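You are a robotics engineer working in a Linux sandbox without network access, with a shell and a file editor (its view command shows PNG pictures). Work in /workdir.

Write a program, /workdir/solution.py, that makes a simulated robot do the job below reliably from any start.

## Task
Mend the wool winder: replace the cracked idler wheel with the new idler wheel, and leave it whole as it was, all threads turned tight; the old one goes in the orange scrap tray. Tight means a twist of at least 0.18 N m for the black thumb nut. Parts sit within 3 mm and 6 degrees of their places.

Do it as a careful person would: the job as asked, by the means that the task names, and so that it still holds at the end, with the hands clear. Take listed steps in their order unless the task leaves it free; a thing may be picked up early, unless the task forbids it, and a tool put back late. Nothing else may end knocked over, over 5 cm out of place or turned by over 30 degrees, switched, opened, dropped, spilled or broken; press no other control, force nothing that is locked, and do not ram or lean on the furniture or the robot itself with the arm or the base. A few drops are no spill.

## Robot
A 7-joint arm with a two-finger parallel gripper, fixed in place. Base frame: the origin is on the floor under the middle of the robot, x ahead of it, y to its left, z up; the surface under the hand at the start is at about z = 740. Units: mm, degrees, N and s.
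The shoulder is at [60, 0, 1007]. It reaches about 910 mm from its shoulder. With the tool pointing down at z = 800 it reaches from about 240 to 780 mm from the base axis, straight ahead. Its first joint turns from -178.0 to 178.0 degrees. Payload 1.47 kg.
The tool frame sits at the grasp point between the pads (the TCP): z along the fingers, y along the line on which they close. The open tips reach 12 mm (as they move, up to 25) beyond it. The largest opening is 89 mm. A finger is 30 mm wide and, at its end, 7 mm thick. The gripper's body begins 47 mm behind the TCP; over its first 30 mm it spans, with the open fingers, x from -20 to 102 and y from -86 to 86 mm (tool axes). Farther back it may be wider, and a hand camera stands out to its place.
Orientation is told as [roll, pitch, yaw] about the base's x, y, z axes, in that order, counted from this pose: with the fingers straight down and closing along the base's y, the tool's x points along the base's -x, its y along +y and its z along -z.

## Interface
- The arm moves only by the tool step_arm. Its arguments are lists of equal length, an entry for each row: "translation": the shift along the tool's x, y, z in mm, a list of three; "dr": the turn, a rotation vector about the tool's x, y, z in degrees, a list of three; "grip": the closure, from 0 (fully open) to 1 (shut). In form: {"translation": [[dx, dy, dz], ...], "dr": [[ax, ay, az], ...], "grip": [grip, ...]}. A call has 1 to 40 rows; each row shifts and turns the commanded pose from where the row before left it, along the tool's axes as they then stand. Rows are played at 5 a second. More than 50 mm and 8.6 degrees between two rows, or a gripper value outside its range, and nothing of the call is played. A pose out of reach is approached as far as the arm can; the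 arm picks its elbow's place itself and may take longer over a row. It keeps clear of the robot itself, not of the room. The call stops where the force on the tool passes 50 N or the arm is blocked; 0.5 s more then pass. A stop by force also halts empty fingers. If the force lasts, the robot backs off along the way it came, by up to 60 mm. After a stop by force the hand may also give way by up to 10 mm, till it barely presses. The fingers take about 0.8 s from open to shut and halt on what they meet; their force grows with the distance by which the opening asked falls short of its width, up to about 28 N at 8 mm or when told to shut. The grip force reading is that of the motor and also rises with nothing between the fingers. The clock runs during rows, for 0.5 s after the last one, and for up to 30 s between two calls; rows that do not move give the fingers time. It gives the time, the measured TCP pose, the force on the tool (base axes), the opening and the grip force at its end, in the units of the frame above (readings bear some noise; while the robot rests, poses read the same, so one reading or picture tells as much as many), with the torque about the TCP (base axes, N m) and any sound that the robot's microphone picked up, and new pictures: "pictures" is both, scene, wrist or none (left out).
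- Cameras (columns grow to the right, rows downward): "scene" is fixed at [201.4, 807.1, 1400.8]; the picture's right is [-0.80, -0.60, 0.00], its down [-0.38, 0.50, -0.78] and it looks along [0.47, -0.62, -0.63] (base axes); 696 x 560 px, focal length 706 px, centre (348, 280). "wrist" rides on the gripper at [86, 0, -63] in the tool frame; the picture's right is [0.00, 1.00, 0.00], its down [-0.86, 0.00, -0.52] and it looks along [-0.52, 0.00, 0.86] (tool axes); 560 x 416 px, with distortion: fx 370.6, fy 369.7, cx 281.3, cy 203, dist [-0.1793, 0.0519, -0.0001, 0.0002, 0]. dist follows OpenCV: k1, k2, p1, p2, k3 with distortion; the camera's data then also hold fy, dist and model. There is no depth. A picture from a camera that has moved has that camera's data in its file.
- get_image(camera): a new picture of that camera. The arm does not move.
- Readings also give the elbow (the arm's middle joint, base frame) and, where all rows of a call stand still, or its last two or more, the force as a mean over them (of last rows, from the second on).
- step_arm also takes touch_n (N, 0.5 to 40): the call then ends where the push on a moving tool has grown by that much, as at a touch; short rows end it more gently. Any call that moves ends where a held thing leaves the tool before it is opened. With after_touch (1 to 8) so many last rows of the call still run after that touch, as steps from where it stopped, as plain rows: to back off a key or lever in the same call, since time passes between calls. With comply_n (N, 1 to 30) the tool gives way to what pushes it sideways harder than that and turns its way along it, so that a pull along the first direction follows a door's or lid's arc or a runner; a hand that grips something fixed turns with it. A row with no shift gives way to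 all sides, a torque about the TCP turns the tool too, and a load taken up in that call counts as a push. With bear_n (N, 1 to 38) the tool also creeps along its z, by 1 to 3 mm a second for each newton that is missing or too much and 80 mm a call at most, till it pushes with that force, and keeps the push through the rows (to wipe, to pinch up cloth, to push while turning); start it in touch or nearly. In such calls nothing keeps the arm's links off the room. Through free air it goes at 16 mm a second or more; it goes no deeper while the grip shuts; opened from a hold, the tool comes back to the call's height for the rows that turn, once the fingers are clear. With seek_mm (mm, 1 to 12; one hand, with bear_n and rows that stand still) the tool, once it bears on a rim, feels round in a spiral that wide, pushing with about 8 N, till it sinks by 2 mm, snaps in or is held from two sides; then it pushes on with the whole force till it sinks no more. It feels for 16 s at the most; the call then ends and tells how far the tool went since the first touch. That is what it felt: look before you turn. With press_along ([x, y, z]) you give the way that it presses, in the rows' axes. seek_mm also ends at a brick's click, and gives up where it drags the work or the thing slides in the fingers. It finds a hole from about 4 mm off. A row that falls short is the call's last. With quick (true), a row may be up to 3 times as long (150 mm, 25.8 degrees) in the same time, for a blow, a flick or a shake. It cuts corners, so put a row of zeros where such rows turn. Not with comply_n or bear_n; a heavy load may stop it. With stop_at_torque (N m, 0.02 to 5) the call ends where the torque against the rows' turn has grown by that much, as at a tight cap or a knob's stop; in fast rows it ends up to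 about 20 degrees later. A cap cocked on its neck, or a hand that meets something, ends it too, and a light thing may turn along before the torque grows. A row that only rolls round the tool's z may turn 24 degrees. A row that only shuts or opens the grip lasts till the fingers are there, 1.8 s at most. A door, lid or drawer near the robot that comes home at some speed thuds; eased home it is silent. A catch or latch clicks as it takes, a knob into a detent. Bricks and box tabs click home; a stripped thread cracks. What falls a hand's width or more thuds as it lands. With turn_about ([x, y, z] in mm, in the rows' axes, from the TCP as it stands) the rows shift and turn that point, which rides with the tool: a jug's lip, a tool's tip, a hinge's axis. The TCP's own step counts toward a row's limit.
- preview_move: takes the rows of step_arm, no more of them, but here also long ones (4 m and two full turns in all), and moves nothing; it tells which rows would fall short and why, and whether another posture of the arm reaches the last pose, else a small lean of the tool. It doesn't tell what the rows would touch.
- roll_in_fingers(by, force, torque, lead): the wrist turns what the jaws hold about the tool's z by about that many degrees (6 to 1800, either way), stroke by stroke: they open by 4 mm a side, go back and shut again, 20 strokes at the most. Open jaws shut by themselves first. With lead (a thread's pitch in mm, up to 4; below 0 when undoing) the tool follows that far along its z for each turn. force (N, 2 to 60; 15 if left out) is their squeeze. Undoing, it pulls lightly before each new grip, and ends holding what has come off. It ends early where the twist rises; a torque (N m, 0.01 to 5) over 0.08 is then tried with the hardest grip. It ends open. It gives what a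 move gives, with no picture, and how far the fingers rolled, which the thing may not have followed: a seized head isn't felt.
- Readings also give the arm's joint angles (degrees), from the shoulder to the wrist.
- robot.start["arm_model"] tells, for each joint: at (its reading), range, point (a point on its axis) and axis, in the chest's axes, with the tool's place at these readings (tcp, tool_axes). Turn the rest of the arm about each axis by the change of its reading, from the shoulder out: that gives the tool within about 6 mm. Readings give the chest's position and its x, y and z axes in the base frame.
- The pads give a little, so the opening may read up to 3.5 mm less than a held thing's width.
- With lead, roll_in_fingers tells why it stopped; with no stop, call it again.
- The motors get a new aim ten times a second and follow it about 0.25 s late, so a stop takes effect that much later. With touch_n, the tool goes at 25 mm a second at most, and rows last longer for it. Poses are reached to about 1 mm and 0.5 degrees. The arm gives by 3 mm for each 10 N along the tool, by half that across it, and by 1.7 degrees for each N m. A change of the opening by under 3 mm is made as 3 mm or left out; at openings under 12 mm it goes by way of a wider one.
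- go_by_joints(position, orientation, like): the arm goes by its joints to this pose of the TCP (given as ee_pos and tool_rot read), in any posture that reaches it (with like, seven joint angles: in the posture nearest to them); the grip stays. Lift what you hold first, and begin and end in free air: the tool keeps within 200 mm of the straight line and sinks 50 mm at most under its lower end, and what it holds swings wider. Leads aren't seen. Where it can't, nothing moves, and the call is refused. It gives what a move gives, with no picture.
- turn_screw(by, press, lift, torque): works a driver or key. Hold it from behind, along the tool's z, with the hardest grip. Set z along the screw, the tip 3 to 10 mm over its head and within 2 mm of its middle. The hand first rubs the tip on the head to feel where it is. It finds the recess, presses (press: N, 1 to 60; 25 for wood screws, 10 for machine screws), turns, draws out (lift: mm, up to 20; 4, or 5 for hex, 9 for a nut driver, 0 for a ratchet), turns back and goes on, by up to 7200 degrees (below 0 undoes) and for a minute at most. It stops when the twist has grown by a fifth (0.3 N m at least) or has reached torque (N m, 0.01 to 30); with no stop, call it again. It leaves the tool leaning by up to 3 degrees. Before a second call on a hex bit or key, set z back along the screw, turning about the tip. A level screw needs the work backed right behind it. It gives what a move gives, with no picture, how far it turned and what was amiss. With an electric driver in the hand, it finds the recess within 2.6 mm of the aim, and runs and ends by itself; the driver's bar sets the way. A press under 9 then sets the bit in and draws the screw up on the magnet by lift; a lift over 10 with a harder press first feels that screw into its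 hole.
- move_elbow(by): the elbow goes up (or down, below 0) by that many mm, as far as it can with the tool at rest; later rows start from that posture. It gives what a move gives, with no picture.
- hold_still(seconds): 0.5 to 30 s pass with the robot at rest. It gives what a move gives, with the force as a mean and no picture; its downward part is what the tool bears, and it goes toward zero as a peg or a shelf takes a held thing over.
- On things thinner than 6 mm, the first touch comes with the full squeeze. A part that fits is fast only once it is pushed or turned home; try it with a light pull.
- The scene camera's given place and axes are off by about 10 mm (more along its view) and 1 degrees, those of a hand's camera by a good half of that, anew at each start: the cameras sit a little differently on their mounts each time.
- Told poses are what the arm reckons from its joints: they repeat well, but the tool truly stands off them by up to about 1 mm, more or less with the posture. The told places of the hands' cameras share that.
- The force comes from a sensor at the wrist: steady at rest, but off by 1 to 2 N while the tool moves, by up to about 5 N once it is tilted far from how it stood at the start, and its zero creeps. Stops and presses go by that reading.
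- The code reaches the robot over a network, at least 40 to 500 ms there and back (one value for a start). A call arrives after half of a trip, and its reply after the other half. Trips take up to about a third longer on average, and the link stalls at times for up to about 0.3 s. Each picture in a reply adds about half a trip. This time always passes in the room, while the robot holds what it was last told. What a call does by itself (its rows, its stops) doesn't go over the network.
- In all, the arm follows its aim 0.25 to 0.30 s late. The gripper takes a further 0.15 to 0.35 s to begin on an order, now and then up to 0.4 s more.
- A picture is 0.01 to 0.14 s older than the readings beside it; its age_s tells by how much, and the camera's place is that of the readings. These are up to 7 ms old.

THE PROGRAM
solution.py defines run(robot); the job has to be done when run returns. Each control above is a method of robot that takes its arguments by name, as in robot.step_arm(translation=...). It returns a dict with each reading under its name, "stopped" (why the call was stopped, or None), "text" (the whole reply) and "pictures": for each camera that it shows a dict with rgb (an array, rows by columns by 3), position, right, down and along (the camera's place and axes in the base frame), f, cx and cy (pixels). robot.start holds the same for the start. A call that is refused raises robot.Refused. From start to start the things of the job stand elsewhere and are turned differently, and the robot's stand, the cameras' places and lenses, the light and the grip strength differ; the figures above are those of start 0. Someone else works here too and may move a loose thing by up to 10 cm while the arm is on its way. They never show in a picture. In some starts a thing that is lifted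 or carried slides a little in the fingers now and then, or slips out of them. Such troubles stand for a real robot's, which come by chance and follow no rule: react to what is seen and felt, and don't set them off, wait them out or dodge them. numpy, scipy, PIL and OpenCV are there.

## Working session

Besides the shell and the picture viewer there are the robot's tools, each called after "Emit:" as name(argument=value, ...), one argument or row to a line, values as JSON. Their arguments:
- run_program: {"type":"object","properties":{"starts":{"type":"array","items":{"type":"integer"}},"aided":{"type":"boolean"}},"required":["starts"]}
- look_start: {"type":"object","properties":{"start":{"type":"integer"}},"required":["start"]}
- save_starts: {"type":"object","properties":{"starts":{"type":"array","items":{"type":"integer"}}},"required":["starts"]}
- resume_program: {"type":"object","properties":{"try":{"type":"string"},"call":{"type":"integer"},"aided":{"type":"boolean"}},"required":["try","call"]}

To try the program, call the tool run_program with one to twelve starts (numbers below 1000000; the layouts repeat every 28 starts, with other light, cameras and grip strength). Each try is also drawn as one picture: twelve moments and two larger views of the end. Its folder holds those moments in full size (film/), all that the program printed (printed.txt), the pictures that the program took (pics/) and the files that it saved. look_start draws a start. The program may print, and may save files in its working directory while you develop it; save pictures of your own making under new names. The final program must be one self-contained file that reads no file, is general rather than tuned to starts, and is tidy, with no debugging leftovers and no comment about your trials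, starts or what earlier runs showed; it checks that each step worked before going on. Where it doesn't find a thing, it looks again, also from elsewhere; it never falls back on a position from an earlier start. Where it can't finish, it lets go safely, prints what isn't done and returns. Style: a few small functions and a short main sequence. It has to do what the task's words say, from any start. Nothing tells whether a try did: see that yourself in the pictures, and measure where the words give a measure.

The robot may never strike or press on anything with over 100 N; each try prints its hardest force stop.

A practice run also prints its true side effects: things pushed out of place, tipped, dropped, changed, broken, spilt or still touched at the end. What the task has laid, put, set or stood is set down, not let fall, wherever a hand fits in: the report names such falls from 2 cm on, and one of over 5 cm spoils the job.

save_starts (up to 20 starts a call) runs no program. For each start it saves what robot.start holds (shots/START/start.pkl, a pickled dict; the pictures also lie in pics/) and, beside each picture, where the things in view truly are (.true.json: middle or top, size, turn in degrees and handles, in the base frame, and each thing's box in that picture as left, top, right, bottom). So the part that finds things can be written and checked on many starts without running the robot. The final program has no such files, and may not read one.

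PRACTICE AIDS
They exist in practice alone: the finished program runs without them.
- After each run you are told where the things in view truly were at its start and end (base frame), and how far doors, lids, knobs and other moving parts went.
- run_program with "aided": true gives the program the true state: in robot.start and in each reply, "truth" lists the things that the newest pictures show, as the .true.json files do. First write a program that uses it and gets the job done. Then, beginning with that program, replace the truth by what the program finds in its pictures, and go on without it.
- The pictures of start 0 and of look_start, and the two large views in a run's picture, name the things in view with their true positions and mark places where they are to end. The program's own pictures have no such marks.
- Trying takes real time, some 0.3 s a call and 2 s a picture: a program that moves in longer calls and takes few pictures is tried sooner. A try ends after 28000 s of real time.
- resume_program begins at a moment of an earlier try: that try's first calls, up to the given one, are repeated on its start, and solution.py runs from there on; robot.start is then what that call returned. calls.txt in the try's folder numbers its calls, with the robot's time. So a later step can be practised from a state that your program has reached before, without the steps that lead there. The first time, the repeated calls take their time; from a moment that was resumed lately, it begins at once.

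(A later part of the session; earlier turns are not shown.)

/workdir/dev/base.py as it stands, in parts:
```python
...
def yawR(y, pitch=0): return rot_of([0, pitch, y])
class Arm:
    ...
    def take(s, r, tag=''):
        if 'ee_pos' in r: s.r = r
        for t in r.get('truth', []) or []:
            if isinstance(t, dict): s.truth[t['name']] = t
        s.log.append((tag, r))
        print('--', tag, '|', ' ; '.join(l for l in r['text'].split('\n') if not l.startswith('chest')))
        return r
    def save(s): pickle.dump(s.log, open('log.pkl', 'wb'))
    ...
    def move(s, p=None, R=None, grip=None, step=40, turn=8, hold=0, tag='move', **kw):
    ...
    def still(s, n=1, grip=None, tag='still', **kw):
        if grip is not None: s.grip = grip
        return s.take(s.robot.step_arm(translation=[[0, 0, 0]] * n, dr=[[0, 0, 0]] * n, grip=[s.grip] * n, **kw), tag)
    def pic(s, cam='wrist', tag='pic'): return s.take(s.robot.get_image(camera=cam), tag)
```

```bash
cd /workdir; ls -R runs/003_start0 | head -80; cat runs/003_start0/printed.txt | cut -c1-420 | sed 's/; elbow.*//' 
```

```text
runs/003_start0:
calls.txt
film
film.png
log.pkl
pics
printed.txt
solution.py

runs/003_start0/film:
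00_0s.png
01_3s.png
02_11s.png
03_16s.png
04_22s.png
05_33s.png
06_40s.png
07_53s.png
08_55s.png
09_57s.png
10_60s.png
11_62s.png

runs/003_start0/pics:
000_scene.json
000_scene.png
000_wrist.json
000_wrist.png
001_scene.json
001_scene.png
001_wrist.json
001_wrist.png
002_scene.json
002_scene.png
002_wrist.json
002_wrist.png
003_wrist.json
003_wrist.png
009_wrist.json
009_wrist.png
016_wrist.json
016_wrist.png
022_wrist.json
022_wrist.png
028_wrist.json
028_wrist.png
034_wrist.json
034_wrist.png
041_scene.json
041_scene.png
042_scene.json
042_scene.png
042_wrist.json
042_wrist.png
043_scene.json
043_scene.png
043_wrist.json
043_wrist.png
044_scene.json
044_scene.png
044_wrist.json
044_wrist.png
045_scene.json
045_scene.png
045_wrist.json
045_wrist.png
047_wrist.json
047_wrist.png
-- start | t: 0.0 ; ee_pos: [400.3, 83.8, 1086.8] ; tool_rot: [0.0, 0.0, 0.0] ; ft_force: [0.0, 0.2, 0.0] ; ft_torque: [-0.03, 0.0, 0.0] ; opening: 88.8 ; gripper_force: 0.0 ; joint angles: [71.4, -36.3, -40.6, 120.0, -22.7, 89.2, -142.9] 
<class 'list'> [{'name': 'wool winder base', 'centre': [675.0, 313.0, 791.0], 'size': [260.0, 112.0, 103.0], 'yaw': -97.0, 'tilt': 0, 'foot_top_z': [740.0, 843.0]}, {'name': 'crank wheel', 'centre': [684.0, 387.0, 784.0], 'size': [96.0, 95.0, 42.0], 'yaw': -97.0, 'tilt': 0, 'foot_top_z': [763.0, 805.0]}, {'name': 'cone spindle', 'centre': [670.0, 265.0, 795.0], 'size': [44.0, 44.0, 64.0], 'yaw': -97.0, 'tilt': 0, 'fo
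['Refused', 'start']
-- move | t: 3.3 ; ee_pos: [500.4, 300.5, 999.9] ; tool_rot: [0.0, -0.1, -96.9] ; ft_force: [0.2, -0.1, 0.2] ; ft_torque: [0.02, 0.03, -0.01] ; opening: 88.8 ; gripper_force: 0.1 ; joint angles: [70.2, 14.2, -40.4, 97.5, 9.6, 71.8, -55.4] 
-- move | t: 5.2 ; ee_pos: [500.4, 400.5, 849.9] ; tool_rot: [0.0, -0.2, -97.0] ; ft_force: [0.2, -0.2, 0.0] ; ft_torque: [0.03, 0.02, -0.02] ; opening: 88.8 ; gripper_force: 0.0 ; joint angles: [68.4, 35.2, -32.3, 93.7, 21.3, 57.5, -53.9] 
-- grip 0 | t: 6.3 ; ee_pos: [499.5, 400.4, 849.8] ; tool_rot: [0.0, -0.1, -96.9] ; ft_force: [-0.1, -0.4, 0.0] ; mean force: [-0.02, -0.07, 0.21] ; ft_torque: [0.06, -0.01, -0.01] ; opening: 88.8 ; gripper_force: 0.0 ; joint angles: [68.4, 35.0, -32.3, 94.0, 21.3, 57.3, -53.9] 
-- move | t: 7.6 ; ee_pos: [500.7, 400.2, 775.8] ; tool_rot: [0.0, -0.1, -96.9] ; ft_force: [0.0, -0.1, 0.6] ; ft_torque: [0.02, -0.01, 0.01] ; opening: 88.8 ; gripper_force: 0.1 ; joint angles: [65.5, 41.6, -28.0, 95.8, 24.4, 48.8, -55.9] 
-- touch | t: 11.1 ; ee_pos: [501.1, 399.7, 752.3] ; tool_rot: [0.0, -0.1, -96.9] ; ft_force: [-0.3, -0.3, 0.8] ; ft_torque: [0.02, -0.03, 0.0] ; opening: 88.8 ; gripper_force: 0.1 ; joint angles: [65.6, 44.4, -27.9, 95.7, 26.7, 46.7, -57.3] 
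-- still | t: 12.5 ; ee_pos: [499.6, 399.6, 752.3] ; tool_rot: [0.0, -0.1, -96.9] ; ft_force: [-0.1, -0.1, 0.3] ; mean force: [-0.07, -0.03, 0.43] ; ft_torque: [0.02, 0.0, 0.01] ; opening: 88.8 ; gripper_force: 0.0 ; joint angles: [65.7, 44.2, -27.9, 96.0, 26.6, 46.6, -57.2] 
-- move | t: 13.6 ; ee_pos: [500.4, 400.4, 800.4] ; tool_rot: [0.0, -0.1, -96.9] ; ft_force: [-0.2, 0.3, 0.3] ; ft_torque: [-0.04, -0.03, -0.01] ; opening: 88.8 ; gripper_force: 0.1 ; joint angles: [66.6, 39.2, -29.5, 95.6, 23.4, 51.5, -55.3] 
-- grip 0.2 | t: 15.1 ; ee_pos: [500.5, 400.5, 800.3] ; tool_rot: [0.0, -0.1, -96.9] ; ft_force: [-0.2, 0.0, 0.0] ; mean force: [-0.11, 0.02, 0.02] ; ft_torque: [-0.01, -0.03, 0.0] ; opening: 70.8 ; gripper_force: 0.0 ; joint angles: [66.6, 39.3, -29.5, 95.5, 23.4, 51.6, -55.2] 
-- move | t: 16.2 ; ee_pos: [500.3, 400.3, 775.0] ; tool_rot: [0.0, -0.1, -96.9] ; ft_force: [0.0, 0.0, 0.3] ; ft_torque: [0.01, -0.01, -0.01] ; opening: 70.8 ; gripper_force: 0.0 ; joint angles: [65.6, 41.6, -28.0, 95.9, 24.5, 48.7, -55.9] 
-- touch | t: 19.0 ; ee_pos: [500.1, 399.7, 758.6] ; tool_rot: [0.0, -0.1, -96.9] ; ft_force: [-0.1, -0.2, 0.3] ; ft_torque: [0.02, -0.02, 0.0] ; opening: 70.8 ; gripper_force: 0.1 ; joint angles: [64.9, 43.2, -26.9, 96.1, 25.0, 46.9, -56.3] 
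-- still | t: 20.4 ; ee_pos: [500.0, 399.9, 758.6] ; tool_rot: [0.0, -0.1, -96.9] ; ft_force: [-0.2, -0.2, 0.4] ; mean force: [0.0, -0.17, 0.42] ; ft_torque: [0.02, -0.01, 0.0] ; opening: 70.8 ; gripper_force: 0.0 ; joint angles: [64.9, 43.2, -26.9, 96.1, 25.0, 46.9, -56.2] 
-- move | t: 21.5 ; ee_pos: [499.7, 399.7, 799.9] ; tool_rot: [0.0, -0.1, -96.9] ; ft_force: [0.1, -0.1, 0.0] ; ft_torque: [0.01, 0.03, 0.0] ; opening: 70.8 ; gripper_force: 0.0 ; joint angles: [65.6, 38.8, -28.2, 95.9, 22.3, 51.1, -54.7] 
-- grip 0.4 | t: 22.8 ; ee_pos: [499.9, 399.8, 800.0] ; tool_rot: [0.0, -0.1, -96.9] ; ft_force: [-0.1, -0.2, 0.1] ; mean force: [0.08, -0.1, 0.05] ; ft_torque: [0.03, -0.01, 0.0] ; opening: 52.8 ; gripper_force: 0.1 ; joint angles: [65.6, 38.8, -28.2, 95.9, 22.3, 51.1, -54.7] 
-- move | t: 23.9 ; ee_pos: [501.1, 400.3, 775.2] ; tool_rot: [0.0, -0.1, -96.9] ; ft_force: [-0.1, 0.4, 0.2] ; ft_torque: [-0.05, -0.01, -0.01] ; opening: 52.8 ; gripper_force: 0.2 ; joint angles: [64.5, 41.4, -26.8, 95.8, 23.3, 48.5, -55.2] 
-- touch | t: 26.2 ; ee_pos: [499.6, 400.5, 762.5] ; tool_rot: [0.0, -0.1, -96.9] ; ft_force: [0.1, 0.1, 0.7] ; ft_torque: [-0.02, 0.02, 0.01] ; opening: 52.8 ; gripper_force: 0.0 ; joint angles: [64.1, 42.5, -25.9, 96.1, 23.7, 47.0, -55.4] 
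-- still | t: 27.6 ; ee_pos: [499.6, 400.5, 762.4] ; tool_rot: [0.0, -0.1, -96.9] ; ft_force: [0.0, -0.1, 0.6] ; mean force: [0.02, -0.05, 0.59] ; ft_torque: [0.0, 0.01, 0.01] ; opening: 52.8 ; gripper_force: 0.1 ; joint angles: [64.1, 42.5, -25.9, 96.1, 23.7, 47.0, -55.4] 
-- move | t: 28.5 ; ee_pos: [499.2, 399.5, 799.7] ; tool_rot: [0.0, -0.1, -96.8] ; ft_force: [0.0, -0.3, -0.3] ; ft_torque: [0.03, 0.0, -0.01] ; opening: 52.8 ; gripper_force: 0.0 ; joint angles: [64.7, 38.4, -27.1, 96.1, 21.3, 50.8, -54.1] 
-- grip 0.6 | t: 30.1 ; ee_pos: [500.1, 399.8, 800.5] ; tool_rot: [0.0, 0.0, -96.9] ; ft_force: [0.0, 0.0, 0.2] ; mean force: [-0.03, -0.06, 0.03] ; ft_torque: [-0.01, 0.0, 0.0] ; opening: 36.0 ; gripper_force: 0.0 ; joint angles: [64.7, 38.4, -27.1, 95.9, 21.3, 50.8, -54.1] 
-- move | t: 31.1 ; ee_pos: [500.4, 400.2, 774.7] ; tool_rot: [0.0, 0.0, -96.9] ; ft_force: [0.1, -0.3, 0.1] ; ft_torque: [0.05, 0.02, 0.0] ; opening: 36.0 ; gripper_force: 0.1 ; joint angles: [63.7, 41.0, -25.6, 96.2, 22.4, 48.0, -54.7] 
-- touch | t: 33.3 ; ee_pos: [500.0, 399.8, 764.8] ; tool_rot: [0.0, 0.0, -96.9] ; ft_force: [0.4, 0.1, 0.6] ; ft_torque: [-0.02, 0.03, 0.0] ; opening: 36.0 ; gripper_force: 0.0 ; joint angles: [63.3, 41.9, -25.0, 96.3, 22.7, 46.9, -54.9] 
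-- still | t: 34.6 ; ee_pos: [499.9, 399.8, 764.8] ; tool_rot: [0.0, 0.0, -96.9] ; ft_force: [0.1, -0.2, 0.7] ; mean force: [0.27, -0.07, 0.48] ; ft_torque: [0.02, 0.0, 0.0] ; opening: 36.0 ; gripper_force: 0.1 ; joint angles: [63.3, 41.9, -25.0, 96.3, 22.7, 46.9, -54.9] 
-- move | t: 35.6 ; ee_pos: [499.3, 399.3, 798.9] ; tool_rot: [0.0, 0.0, -96.9] ; ft_force: [0.1, 0.2, 0.1] ; ft_torque: [-0.04, 0.03, 0.0] ; opening: 36.0 ; gripper_force: 0.1 ; joint angles: [63.9, 38.2, -26.0, 96.2, 20.5, 50.4, -53.6] 
-- grip 0.8 | t: 37.0 ; ee_pos: [499.5, 400.0, 799.6] ; tool_rot: [0.1, 0.0, -96.9] ; ft_force: [-0.1, 0.1, 0.3] ; mean force: [-0.07, -0.01, 0.21] ; ft_torque: [-0.02, -0.01, 0.0] ; opening: 18.1 ; gripper_force: 0.0 ; joint angles: [63.9, 38.2, -26.0, 96.1, 20.5, 50.5, -53.6] 
-- move | t: 38.0 ; ee_pos: [501.8, 400.0, 775.8] ; tool_rot: [0.1, 0.0, -96.9] ; ft_force: [-0.3, 0.2, -0.2] ; ft_torque: [-0.04, -0.03, -0.01] ; opening: 18.1 ; gripper_force: 0.1 ; joint angles: [62.8, 40.7, -24.7, 96.1, 21.4, 47.9, -54.2] 
-- touch | t: 40.2 ; ee_pos: [500.3, 400.7, 765.3] ; tool_rot: [0.0, 0.0, -96.9] ; ft_force: [-0.1, -0.3, 0.6] ; ft_torque: [0.03, 0.04, 0.0] ; opening: 18.1 ; gripper_force: 0.1 ; joint angles: [62.5, 41.7, -24.0, 96.2, 21.7, 46.8, -54.3] 
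-- still | t: 41.6 ; ee_pos: [500.4, 400.6, 765.3] ; tool_rot: [0.0, 0.0, -96.9] ; ft_force: [-0.1, -0.3, 0.2] ; mean force: [-0.04, -0.15, 0.24] ; ft_torque: [0.03, 0.0, 0.0] ; opening: 18.1 ; gripper_force: 0.1 ; joint angles: [62.5, 41.7, -24.0, 96.2, 21.7, 46.8, -54.3] 
-- move | t: 42.7 ; ee_pos: [499.5, 399.3, 800.2] ; tool_rot: [0.1, 0.0, -96.9] ; ft_force: [0.0, -0.3, -0.2] ; ft_torque: [0.03, 0.0, -0.01] ; opening: 18.1 ; gripper_force: 0.2 ; joint angles: [63.1, 37.8, -25.0, 96.3, 19.6, 50.2, -53.1] 
-- grip 1 | t: 44.0 ; ee_pos: [499.8, 399.5, 800.5] ; tool_rot: [0.1, 0.0, -96.9] ; ft_force: [-0.1, -0.1, 0.0] ; mean force: [0.02, -0.12, -0.11] ; ft_torque: [0.02, -0.01, 0.0] ; opening: 0.0 ; gripper_force: 22.0 ; joint angles: [63.1, 37.8, -25.0, 96.2, 19.6, 50.3, -53.1] 
-- move | t: 45.1 ; ee_pos: [500.0, 399.9, 774.6] ; tool_rot: [0.0, 0.0, -96.9] ; ft_force: [-0.2, 0.0, 0.3] ; ft_torque: [0.0, -0.02, 0.0] ; opening: 0.0 ; gripper_force: 22.9 ; joint angles: [62.1, 40.4, -23.6, 96.4, 20.6, 47.5, -53.6] 
-- touch | t: 47.4 ; ee_pos: [499.9, 399.9, 764.6] ; tool_rot: [0.0, 0.0, -96.9] ; ft_force: [-0.3, 0.0, 0.7] ; ft_torque: [-0.05, 0.01, 0.0] ; opening: 0.0 ; gripper_force: 22.1 ; joint angles: [61.7, 41.4, -23.0, 96.4, 20.8, 46.4, -53.8] 
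-- still | t: 48.7 ; ee_pos: [500.0, 400.0, 764.6] ; tool_rot: [0.1, 0.0, -96.9] ; ft_force: [-0.2, -0.1, 0.1] ; mean force: [-0.05, 0.01, 0.29] ; ft_torque: [0.0, -0.02, 0.0] ; opening: 0.0 ; gripper_force: 22.4 ; joint angles: [61.7, 41.4, -23.0, 96.4, 20.9, 46.4, -53.8] 
-- move | t: 49.6 ; ee_pos: [499.2, 399.4, 799.8] ; tool_rot: [0.1, 0.0, -96.9] ; ft_force: [-0.2, -0.2, 0.0] ; ft_torque: [0.02, -0.02, 0.0] ; opening: 0.0 ; gripper_force: 22.7 ; joint angles: [62.3, 37.5, -23.9, 96.4, 18.8, 50.0, -52.6] 
-- still | t: 51.6 ; ee_pos: [499.8, 399.6, 799.8] ; tool_rot: [0.1, 0.0, -96.9] ; ft_force: [0.0, -0.1, 0.0] ; mean force: [-0.08, -0.1, -0.01] ; ft_torque: [0.02, 0.01, 0.0] ; opening: 88.8 ; gripper_force: 0.1 ; joint angles: [62.2, 37.6, -23.9, 96.3, 18.8, 50.0, -52.5] 
-- move | t: 53.1 ; ee_pos: [500.4, 399.7, 949.7] ; tool_rot: [0.1, 0.0, -96.9] ; ft_force: [0.2, 0.2, -0.3] ; ft_torque: [-0.02, 0.03, 0.0] ; opening: 88.8 ; gripper_force: 0.1 ; joint angles: [63.9, 27.4, -27.8, 86.3, 13.2, 69.4, -49.0] 
-- move | t: 55.2 ; ee_pos: [675.0, 312.2, 948.9] ; tool_rot: [0.0, 0.0, -96.9] ; ft_force: [0.0, 0.0, 0.0] ; ft_torque: [-0.01, 0.0, 0.0] ; opening: 88.8 ; gripper_force: 0.1 ; joint angles: [35.3, 55.4, -23.1, 38.9, 18.9, 88.1, -62.1] 
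-- move | t: 56.6 ; ee_pos: [668.8, 265.8, 931.2] ; tool_rot: [0.1, 0.1, -96.8] ; ft_force: [-0.3, 0.2, 0.0] ; ft_torque: [-0.04, -0.03, -0.01] ; opening: 88.8 ; gripper_force: 0.1 ; joint angles: [39.0, 45.2, -27.5, 61.4, 19.7, 77.4, -68.6] 
-- move | t: 58.9 ; ee_pos: [679.7, 351.0, 901.8] ; tool_rot: [0.5, 0.3, -97.1] ; ft_force: [0.1, -0.6, 1.1] ; ft_torque: [0.07, 0.03, 0.0] ; opening: 88.8 ; gripper_force: 0.0 ; joint angles: [28.0, 67.5, 7.6, 22.7, -7.1, 89.4, -51.9] 
-- move | t: 60.2 ; ee_pos: [680.2, 353.6, 847.8] ; tool_rot: [0.1, 0.1, -97.0] ; ft_force: [-0.1, 0.4, -0.3] ; ft_torque: [-0.08, 0.0, 0.01] ; opening: 88.8 ; gripper_force: 0.0 ; joint angles: [28.7, 63.9, 2.8, 38.0, -2.5, 78.1, -52.5] 
-- move | t: 61.6 ; ee_pos: [678.5, 353.2, 893.1] ; tool_rot: [0.2, 0.2, -97.0] ; ft_force: [-0.5, 0.3, 0.1] ; ft_torque: [-0.06, -0.05, 0.01] ; opening: 88.8 ; gripper_force: 0.0 ; joint angles: [29.2, 68.6, 2.9, 21.9, -2.7, 89.3, -52.8] 
-- pic | taken
dict_keys(['stopped', 'text', 'taken', 'truth', 'pictures'])
```

View /workdir/runs/003_start0/film.png

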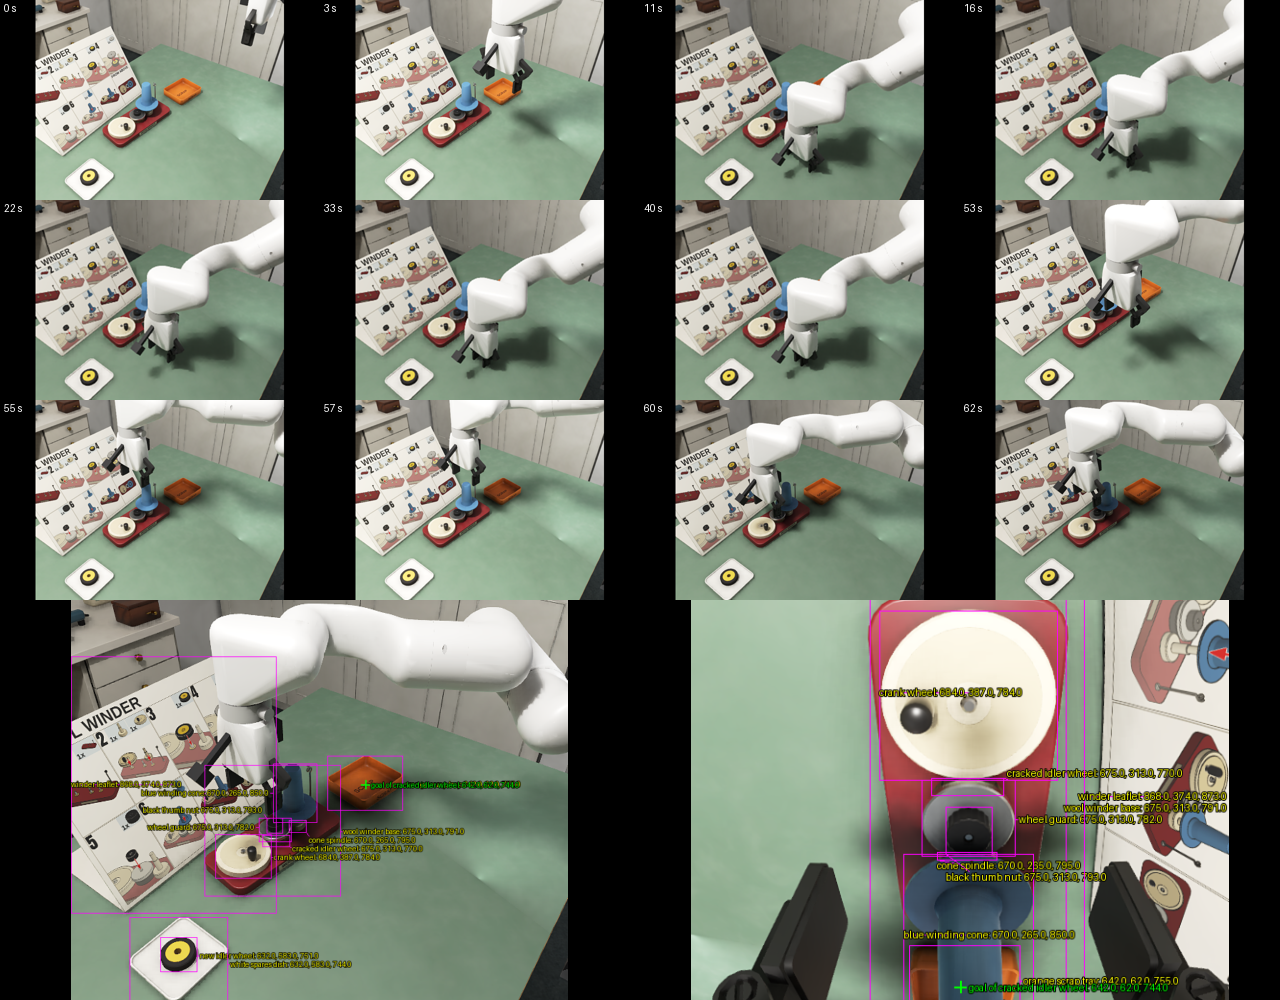

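```bash
cd /workdir; cat > dev/mont.py <<'E'
import sys, cv2, numpy as np
out, cols, scale = sys.argv[1], int(sys.argv[2]), float(sys.argv[3])
ims=[]
for f in sys.argv[4:]:
    im=cv2.imread(f); im=cv2.resize(im,None,fx=scale,fy=scale,interpolation=cv2.INTER_CUBIC if scale>1 else cv2.INTER_AREA)
    cv2.putText(im,'/'.join(f.split('/')[-3:]).replace('/pics','')[:-4],(4,14),0,0.45,(0,0,255),1); ims.append(im)
H=max(i.shape[0] for i in ims); W=max(i.shape[1] for i in ims)
ims=[np.pad(i,((0,H-i.shape[0]),(0,W-i.shape[1]),(0,0))) for i in ims]
while len(ims)%cols: ims.append(np.zeros_like(ims[0]))
cv2.imwrite(out,np.vstack([np.hstack(ims[i:i+cols]) for i in range(0,len(ims),cols)]))
E
P=runs/003_start0/pics; python3 dev/mont.py tmp/a.png 3 1 $P/042_wrist.png $P/043_wrist.png $P/045_wrist.png $P/016_wrist.png $P/034_wrist.png $P/041_scene.png; cat runs/003_start0/calls.txt | head -8
```

```text
1 3.3 s step_arm
2 5.2 s step_arm
3 6.3 s step_arm
4 7.6 s step_arm
5 11.1 s step_arm
6 12.5 s step_arm
7 13.6 s step_arm
8 15.1 s step_arm
```

View /workdir/tmp/a.png

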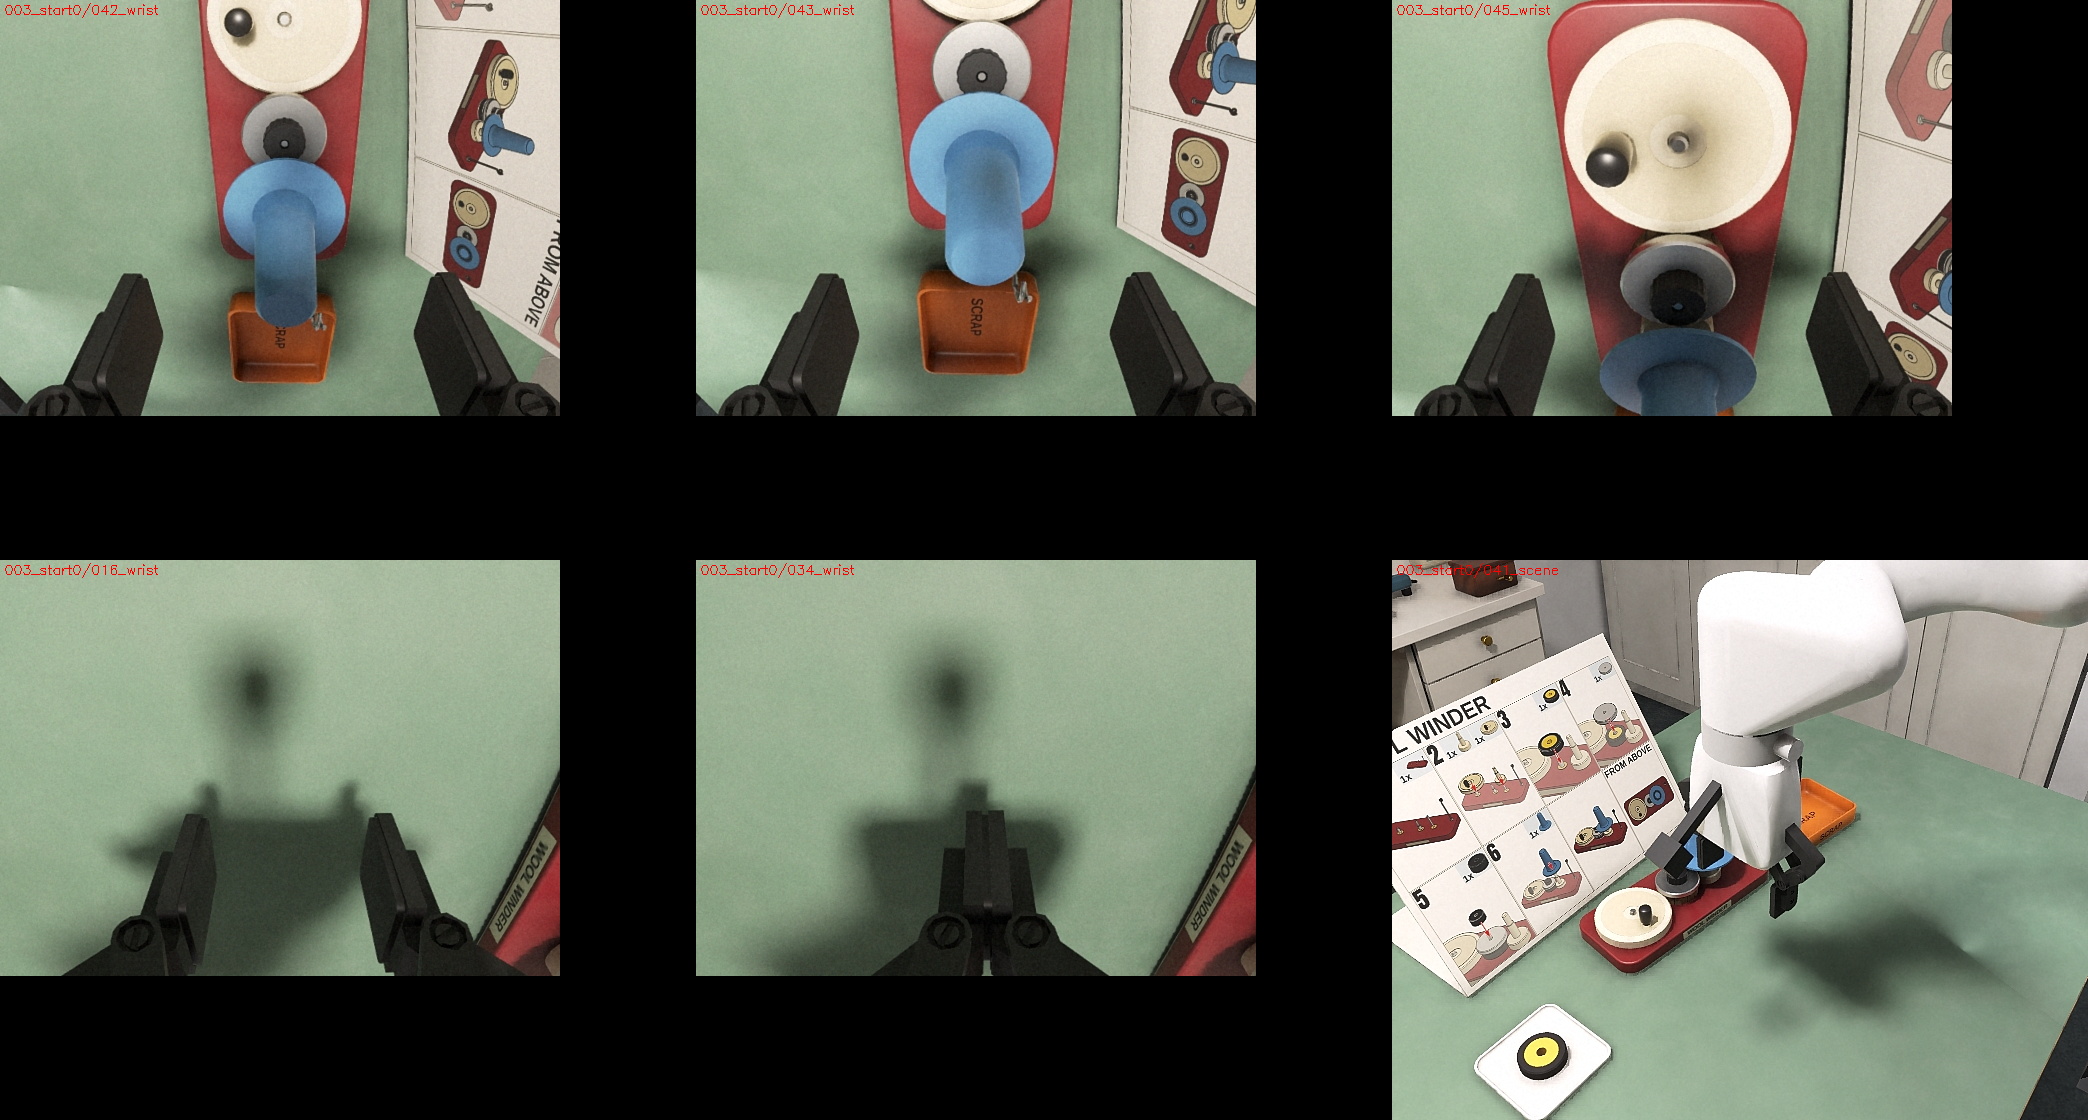

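```bash
cd /workdir; python3 - <<'E'
s=open('dev/base.py').read()
s=s.replace("print('--', tag, '|', ' ; '.join(l for l in r['text'].split('\\n') if not l.startswith('chest')))",
"print(len(s.log) - 1, tag, '|', ';'.join(l for l in r['text'].split('\\n') if not l.startswith(('chest', 'joint', 'elbow', 'truth'))).replace('ee_pos', 'p').replace('tool_rot', 'r').replace('ft_force', 'F').replace('ft_torque', 'T').replace('gripper_force', 'gf').replace('opening', 'o').replace(': ', ':').replace(', ', ' '))")
s+='''
def G(w): return float(np.clip(1 - w / 89.0, 0, 1))
def ext(w): return float(np.interp(w, [0, 18, 36, 52.8, 70.8, 88.8], [24.6, 25.3, 24.8, 22.5, 18.6, 12.3]))
'''
open('dev/base.py','w').write(s)
E
cat > dev/e2.py <<'E'
def run(robot):
    a = Arm(robot)
    W = np.array([675., 313, 0]); yaw = -97.; R = yawR(yaw)
    ex = np.array([np.cos(np.radians(yaw)), np.sin(np.radians(yaw)), 0]); ey = np.array([-ex[1], ex[0], 0]); ez = np.array([0, 0, 1.])
    L = lambda x, y, z: W + ex * x + ey * y + ez * z
    def go(p, **k):
        a.move(p, R, hold=1, **k)
    def tr(*names):
        for n in names: print('    TRUTH', a.truth.get(n))
    def down(x, y, z, name):
        go(L(x, y, z + 15)); a.move(L(x, y, z - 5), R, step=1.5, touch_n=2, tag='touch'); w = a.r['opening']
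        a.still(1, grip=G(w + 14), tag='open'); go(L(x, y, z + 70), pictures='wrist'); tr(name)
    a.move([500, 300, 1000], R)
    go(L(48.5, 0, 935), grip=G(60))
    go(L(48.5, 0, 868))
    a.still(1, grip=1, tag='grip cone', pictures='wrist')
    for i in range(4): a.move(a.p + [0, 0, 3], R, hold=2, tag='pull')
    go(L(48.5, 0, 925), pictures='both'); tr('blue winding cone')
    go(L(100, -170, 925)); down(100, -170, 868 - 66, 'blue winding cone')
    go(L(100, -170, 900))
    go(L(0, 0, 900), grip=G(45), pictures='both')
    go(L(0, 0, 850), pictures='wrist')
    go(L(0, 0, 812.5), pictures='wrist')
    a.still(1, grip=1, tag='grip nut', pictures='wrist')
    for i in range(4):
        r = a.take(robot.roll_in_fingers(by=-720, lead=-1.0, force=25), 'roll')
        a.pic(); tr('black thumb nut')
        if r['opening'] < 30: break
    a.grip = 1
    a.move(a.p + [0, 0, 30], pictures='both'); tr('black thumb nut')
    a.save()
E
cat dev/base.py dev/e2.py > solution.py
```

```text
(no output)
```

Emit:
run_program(
  starts=[0],
  aided=true,
)

```text
start 0: the program ran to its end; ended at 233 s after 26 calls; force stops 0; side effects: wd nut is still touched; picture: runs/004_start0/film.png
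truly, at the start (base frame, mm): wool winder base middle [675.0, 313.0, 791.0], turned -97.0 degrees; crank wheel middle [684.0, 387.0, 784.0], turned -97.0 degrees; cone spindle middle [670.0, 265.0, 795.0], turned -97.0 degrees; new idler wheel middle [632.0, 583.0, 751.0], turned -91.0 degrees; wheel guard middle [675.0, 313.0, 782.0], turned -97.0 degrees; blue winding cone middle [670.0, 265.0, 850.0], turned -97.0 degrees; black thumb nut middle [675.0, 313.0, 793.0], turned -97.0 degrees; cracked idler wheel middle [675.0, 313.0, 770.0], turned -97.0 degrees; orange scrap tray inside top [642.0, 62.0, 744.0], turned -99.0 degrees; orange scrap tray middle [642.0, 62.0, 755.0], turned -99.0 degrees
truly, at the end (base frame, mm): wool winder base middle [675.0, 313.0, 791.0], turned -97.0 degrees; crank wheel middle [684.0, 387.0, 784.0], turned -97.0 degrees; cone spindle middle [670.0, 265.0, 795.0], turned -97.0 degrees; new idler wheel middle [632.0, 583.0, 751.0], turned -91.0 degrees; wheel guard middle [675.0, 313.0, 782.0], turned -97.0 degrees; blue winding cone middle [494.0, 234.0, 784.0], turned -97.0 degrees; black thumb nut middle [675.0, 313.0, 833.0], turned -96.0 degrees; cracked idler wheel middle [675.0, 313.0, 770.0], turned -97.0 degrees; orange scrap tray inside top [642.0, 62.0, 744.0], turned -99.0 degrees; winder leaflet middle [868.0, 374.0, 873.0], turned -88.0 degrees; orange scrap tray middle [642.0, 62.0, 755.0], turned -99.0 degrees; white spares dish middle [632.0, 583.0, 744.0], turned -91.0 degrees
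.7 802.7];r:[0.1 0.0 -97.3];F:[0.2 0.1 0.3];T:[0.03 0.04 -0.01];o:35.1;gf:28.3;stopped in row 12:the force on the tool changed by as much as was asked; the commanded pose now lies on the row's line as far along as the tool got
13 open | t:24.0;p:[494.2 234.7 802.7];r:[0.1 0.0 -97.3];F:[0.0 -0.1 -0.1];mean force:[0.08 -0.01 0.1];T:[0.01 0.01 0.0];o:49.1;gf:0.0
14 move | t:25.4;p:[494.0 234.1 872.0];r:[0.1 0.1 -96.8];F:[0.2 -0.2 -0.3];T:[0.03 0.04 0.0];o:49.1;gf:0.1
    TRUTH {'name': 'blue winding cone', 'centre': [494.0, 234.0, 784.0], 'size': [84.0, 80.0, 89.0], 'yaw': -97.0, 'tilt': 0, 'foot_top_z': [740.0, 829.0]}
15 move | t:26.6;p:[494.6 234.9 900.8];r:[0.1 0.1 -96.8];F:[0.0 0.0 -0.1];T:[0.01 0.01 -0.01];o:49.1;gf:0.1
16 move | t:28.7;p:[674.7 312.5 898.0];r:[-0.2 -0.1 -97.3];F:[0.2 -0.2 0.1];T:[0.03 0.02 0.0];o:45.2;gf:0.0
17 move | t:30.3;p:[674.8 313.2 850.2];r:[0.0 0.0 -96.8];F:[0.0 0.0 0.2];T:[0.0 0.01 0.0];o:45.2;gf:0.1
18 move | t:31.7;p:[674.9 312.7 812.4];r:[0.1 0.0 -96.8];F:[0.0 -0.3 -0.1];T:[0.04 0.0 0.0];o:45.2;gf:0.1
19 grip nut | t:33.3;p:[675.2 312.5 812.4];r:[0.1 0.0 -97.0];F:[0.7 0.0 0.0];mean force:[0.41 -0.07 -0.02];T:[0.01 -0.06 0.02];o:26.5;gf:27.9
20 roll | t:97.4;p:[675.5 313.1 814.6];r:[-0.7 -0.3 -96.9];F:[0.2 -0.4 0.3];mean force:[-0.06 0.03 0.17];T:[0.06 0.02 0.0];o:40.7;gf:0.0;fingers rolled:-720.0;strokes:6
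21 pic | taken
    TRUTH {'name': 'black thumb nut', 'centre': [675.0, 313.0, 795.0], 'size': [28.0, 27.0, 13.0], 'yaw': -97.0, 'tilt': 0, 'foot_top_z': [788.0, 801.0]}
22 roll | t:165.2;p:[675.7 312.6 816.6];r:[-0.5 -0.9 -96.3];F:[-0.1 0.0 0.1];mean force:[-0.03 -0.14 0.33];T:[-0.02 0.0 0.0];o:40.7;gf:0.0;fingers rolled:-720.0;strokes:6
23 pic | taken
    TRUTH {'name': 'black thumb nut', 'centre': [675.0, 313.0, 797.0], 'size': [28.0, 27.0, 13.0], 'yaw': -96.0, 'tilt': 0, 'foot_top_z': [790.0, 803.0]}
24 roll | t:231.6;p:[675.0 312.8 824.5];r:[-0.3 -0.9 -95.5];F:[0.1 -0.1 0.0];T:[0.0 0.03 0.01];o:26.5;gf:27.7;fingers rolled:-720.0;strokes:6;stopped:it has come off its thread and is still held
25 pic | taken
    TRUTH {'name': 'black thumb nut', 'centre': [675.0, 313.0, 804.0], 'size': [28.0, 27.0, 13.0], 'yaw': -96.0, 'tilt': 0, 'foot_top_z': [798.0, 811.0]}
26 move | t:233.0;p:[675.7 313.1 855.3];r:[-0.3 -0.9 -95.5];F:[0.1 -0.1 0.5];T:[0.01 0.04 0.01];o:26.5;gf:28.2
    TRUTH {'name': 'black thumb nut', 'centre': [676.0, 313.0, 835.0], 'size': [28.0, 27.0, 13.0], 'yaw': -96.0, 'tilt': 0, 'foot_top_z': [828.0, 842.0]}
```

```bash
cd /workdir; head -15 runs/004_start0/printed.txt | cut -c1-260; ls runs/004_start0/pics/*wrist.png; P=runs/004_start0/pics; python3 dev/mont.py tmp/a.png 3 0.9 $(ls $P/*wrist.png | sed -n '3p;5p;6p;7p;8p;$p')
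```

```text
0 start | t:0.0;p:[400.3 83.8 1086.8];r:[0.0 0.0 0.0];F:[0.0 0.2 0.0];T:[-0.03 0.0 0.0];o:88.8;gf:0.0
1 move | t:3.3;p:[500.2 300.0 999.5];r:[-0.1 -0.2 -97.2];F:[0.1 0.0 0.4];T:[0.01 0.01 -0.01];o:88.8;gf:0.1
2 move | t:5.4;p:[669.1 265.8 935.3];r:[0.1 0.1 -96.9];F:[0.0 -0.2 -0.2];T:[0.01 0.0 -0.01];o:60.1;gf:0.0
3 move | t:6.7;p:[668.4 265.2 868.0];r:[0.1 0.1 -96.9];F:[0.1 0.0 0.2];T:[0.0 0.01 0.01];o:60.1;gf:0.1
4 grip cone | t:8.9;p:[668.4 265.1 868.4];r:[0.2 0.1 -96.9];F:[0.1 0.1 0.3];mean force:[-0.04 -0.03 0.25];T:[-0.03 0.03 0.0];o:35.1;gf:27.2
5 pull | t:10.3;p:[668.8 265.0 871.6];r:[-0.2 -0.2 -96.9];F:[0.1 -0.2 -0.3];mean force:[-0.07 -0.09 -0.16];T:[0.03 0.01 0.0];o:35.1;gf:27.8
6 pull | t:11.6;p:[668.5 265.1 874.0];r:[0.2 0.1 -96.9];F:[0.1 -0.2 -0.3];mean force:[-0.04 -0.02 -0.39];T:[0.03 0.02 -0.01];o:35.1;gf:27.4
7 pull | t:13.0;p:[668.6 265.2 876.8];r:[0.2 0.1 -96.9];F:[0.0 0.1 -0.3];mean force:[-0.05 0.02 -0.43];T:[-0.05 0.0 0.0];o:35.1;gf:27.7
8 pull | t:14.3;p:[668.9 264.4 880.7];r:[-0.5 0.1 -97.4];F:[-0.1 0.3 -0.4];mean force:[-0.09 0.04 -0.42];T:[-0.04 -0.01 0.0];o:35.1;gf:27.7
9 move | t:15.7;p:[668.8 266.1 925.2];r:[0.0 -0.1 -96.8];F:[-0.2 -0.1 -0.5];T:[0.01 -0.03 -0.01];o:35.1;gf:27.8
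    TRUTH {'name': 'blue winding cone', 'centre': [669.0, 266.0, 907.0], 'size': [84.0, 80.0, 89.0], 'yaw': -97.0, 'tilt': 1, 'foot_top_z': [862.0, 952.0]}
10 move | t:17.8;p:[493.8 234.4 923.8];r:[0.0 -0.2 -96.8];F:[-0.1 -0.1 -0.3];T:[0.02 -0.01 0.0];o:35.1;gf:28.0
11 move | t:19.4;p:[494.8 234.0 816.4];r:[0.1 0.0 -97.3];F:[-0.2 0.0 -0.4];T:[-0.02 -0.02 -0.01];o:35.1;gf:27.9
12 touch | t:22.5;p:[494.2 234.7 802.7];r:[0.1 0.0 -97.3];F:[0.2 0.1 0.3];T:[0.03 0.04 -0.01];o:35.1;gf:28.3;stopped in row 12:the force on the tool changed by as much as was asked; the commanded pose now lies on the row's line as far along as the tool got
13 open | t:24.0;p:[494.2 234.7 802.7];r:[0.1 0.0 -97.3];F:[0.0 -0.1 -0.1];mean force:[0.08 -0.01 0.1];T:[0.01 0.01 0.0];o:49.1;gf:0.0
runs/004_start0/pics/000_wrist.png
runs/004_start0/pics/005_wrist.png
runs/004_start0/pics/011_wrist.png
runs/004_start0/pics/017_wrist.png
runs/004_start0/pics/019_wrist.png
runs/004_start0/pics/020_wrist.png
runs/004_start0/pics/021_wrist.png
runs/004_start0/pics/022_wrist.png
runs/004_start0/pics/025_wrist.png
runs/004_start0/pics/028_wrist.png
runs/004_start0/pics/031_wrist.png
runs/004_start0/pics/032_wrist.png
```

View /workdir/tmp/a.png

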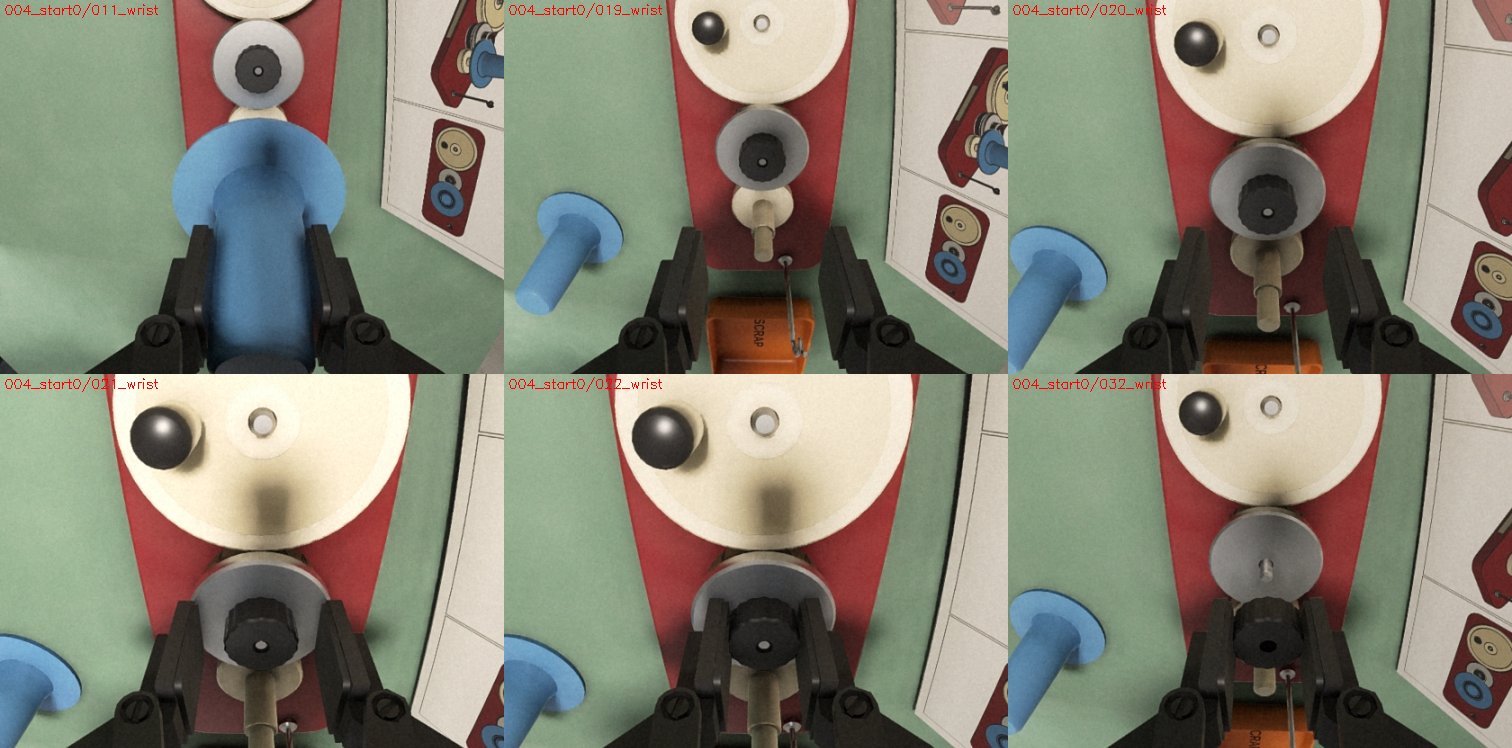

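```bash
cd /workdir; cat > dev/common.py <<'E'
W = np.array([675., 313, 0]); yaw = -97.; R = yawR(yaw)
ex = np.array([np.cos(np.radians(yaw)), np.sin(np.radians(yaw)), 0]); ey = np.array([-ex[1], ex[0], 0]); ez = np.array([0, 0, 1.])
L = lambda x, y, z: W + ex * x + ey * y + ez * z
def go(a, p, Rr=R, **k): a.move(p, Rr, hold=1, **k)
def tr(a, *names):
    for n in names:
        t = a.truth.get(n); print('    TRUTH', n, t and (t['centre'], t['yaw'], t['tilt'], t['foot_top_z']))
def down(a, p, name, Rr=R):
    p = np.array(p, float)
    go(a, p + 12 * ez, Rr); a.move(p - 5 * ez, Rr, step=1.5, touch_n=2, tag='touch'); w = a.r['opening']
    a.still(1, grip=G(w + 12), tag='open'); go(a, p + 70 * ez, Rr, pictures='wrist'); tr(a, name)
def tilted(az, tilt):
    return Rot.from_euler('z', az, degrees=True).as_matrix() @ Rot.from_euler('y', -tilt, degrees=True).as_matrix() @ yawR(180)
E
cat > dev/e3.py <<'E'
def run(robot):
    a = Arm(robot); a.grip = 1
    go(a, L(0, 0, 880)); go(a, L(0, -150, 880)); down(a, L(0, -150, 766), 'black thumb nut')
    go(a, L(0, -150, 880)); go(a, L(0, 0, 880), grip=G(72), pictures='wrist')
    go(a, L(0, 0, 800.3), pictures='wrist')
    a.still(1, grip=1, tag='grip guard', pictures='wrist')
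    for i in range(2): a.move(a.p + [0, 0, 3], R, hold=2, tag='pull')
    go(a, L(0, 0, 880), pictures='wrist'); tr(a, 'wheel guard')
    go(a, L(-90, -150, 880)); down(a, L(-90, -150, 762), 'wheel guard')
    go(a, L(-90, -150, 880)); go(a, L(0, 0, 880), grip=G(66), pictures='wrist')
    go(a, L(0, 0, 830), pictures='wrist')
    go(a, L(0, 0, 788), pictures='wrist')
    a.still(1, grip=1, tag='grip idler', pictures='wrist')
    for i in range(3): a.move(a.p + [0, 0, 3], R, hold=2, tag='pull')
    go(a, L(0, 0, 850), pictures='wrist'); tr(a, 'cracked idler wheel')
    go(a, L(0, 0, 900), pictures='wrist')
    go(a, [642, 62, 900]); down(a, [642, 62, 769], 'cracked idler wheel')
    go(a, [642, 62, 900]); go(a, [500, 200, 950]); go(a, [480, 440, 950], grip=G(75))
    n = np.array([632, 583, 751.]); az = np.degrees(np.arctan2(n[1], n[0] - 60))
    Rt = tilted(az, 35)
    go(a, [520, 470, 900], Rt, pictures='both')
    tipc = n - Rt[:, 0] * 0 + [0, 0, 3.5]
    tcp = tipc - Rt[:, 2] * 22.5 + np.array([np.cos(np.radians(az)), np.sin(np.radians(az)), 0]) * 8
    go(a, tcp - Rt[:, 2] * 70, Rt, pictures='both')
    go(a, tcp, Rt, pictures='both')
    a.still(1, grip=1, tag='grip new', pictures='wrist')
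    go(a, tcp - Rt[:, 2] * 70, Rt, pictures='both'); tr(a, 'new idler wheel')
    a.save()
E
cat dev/base.py dev/common.py dev/e3.py > solution.py
```

```text
(no output)
```

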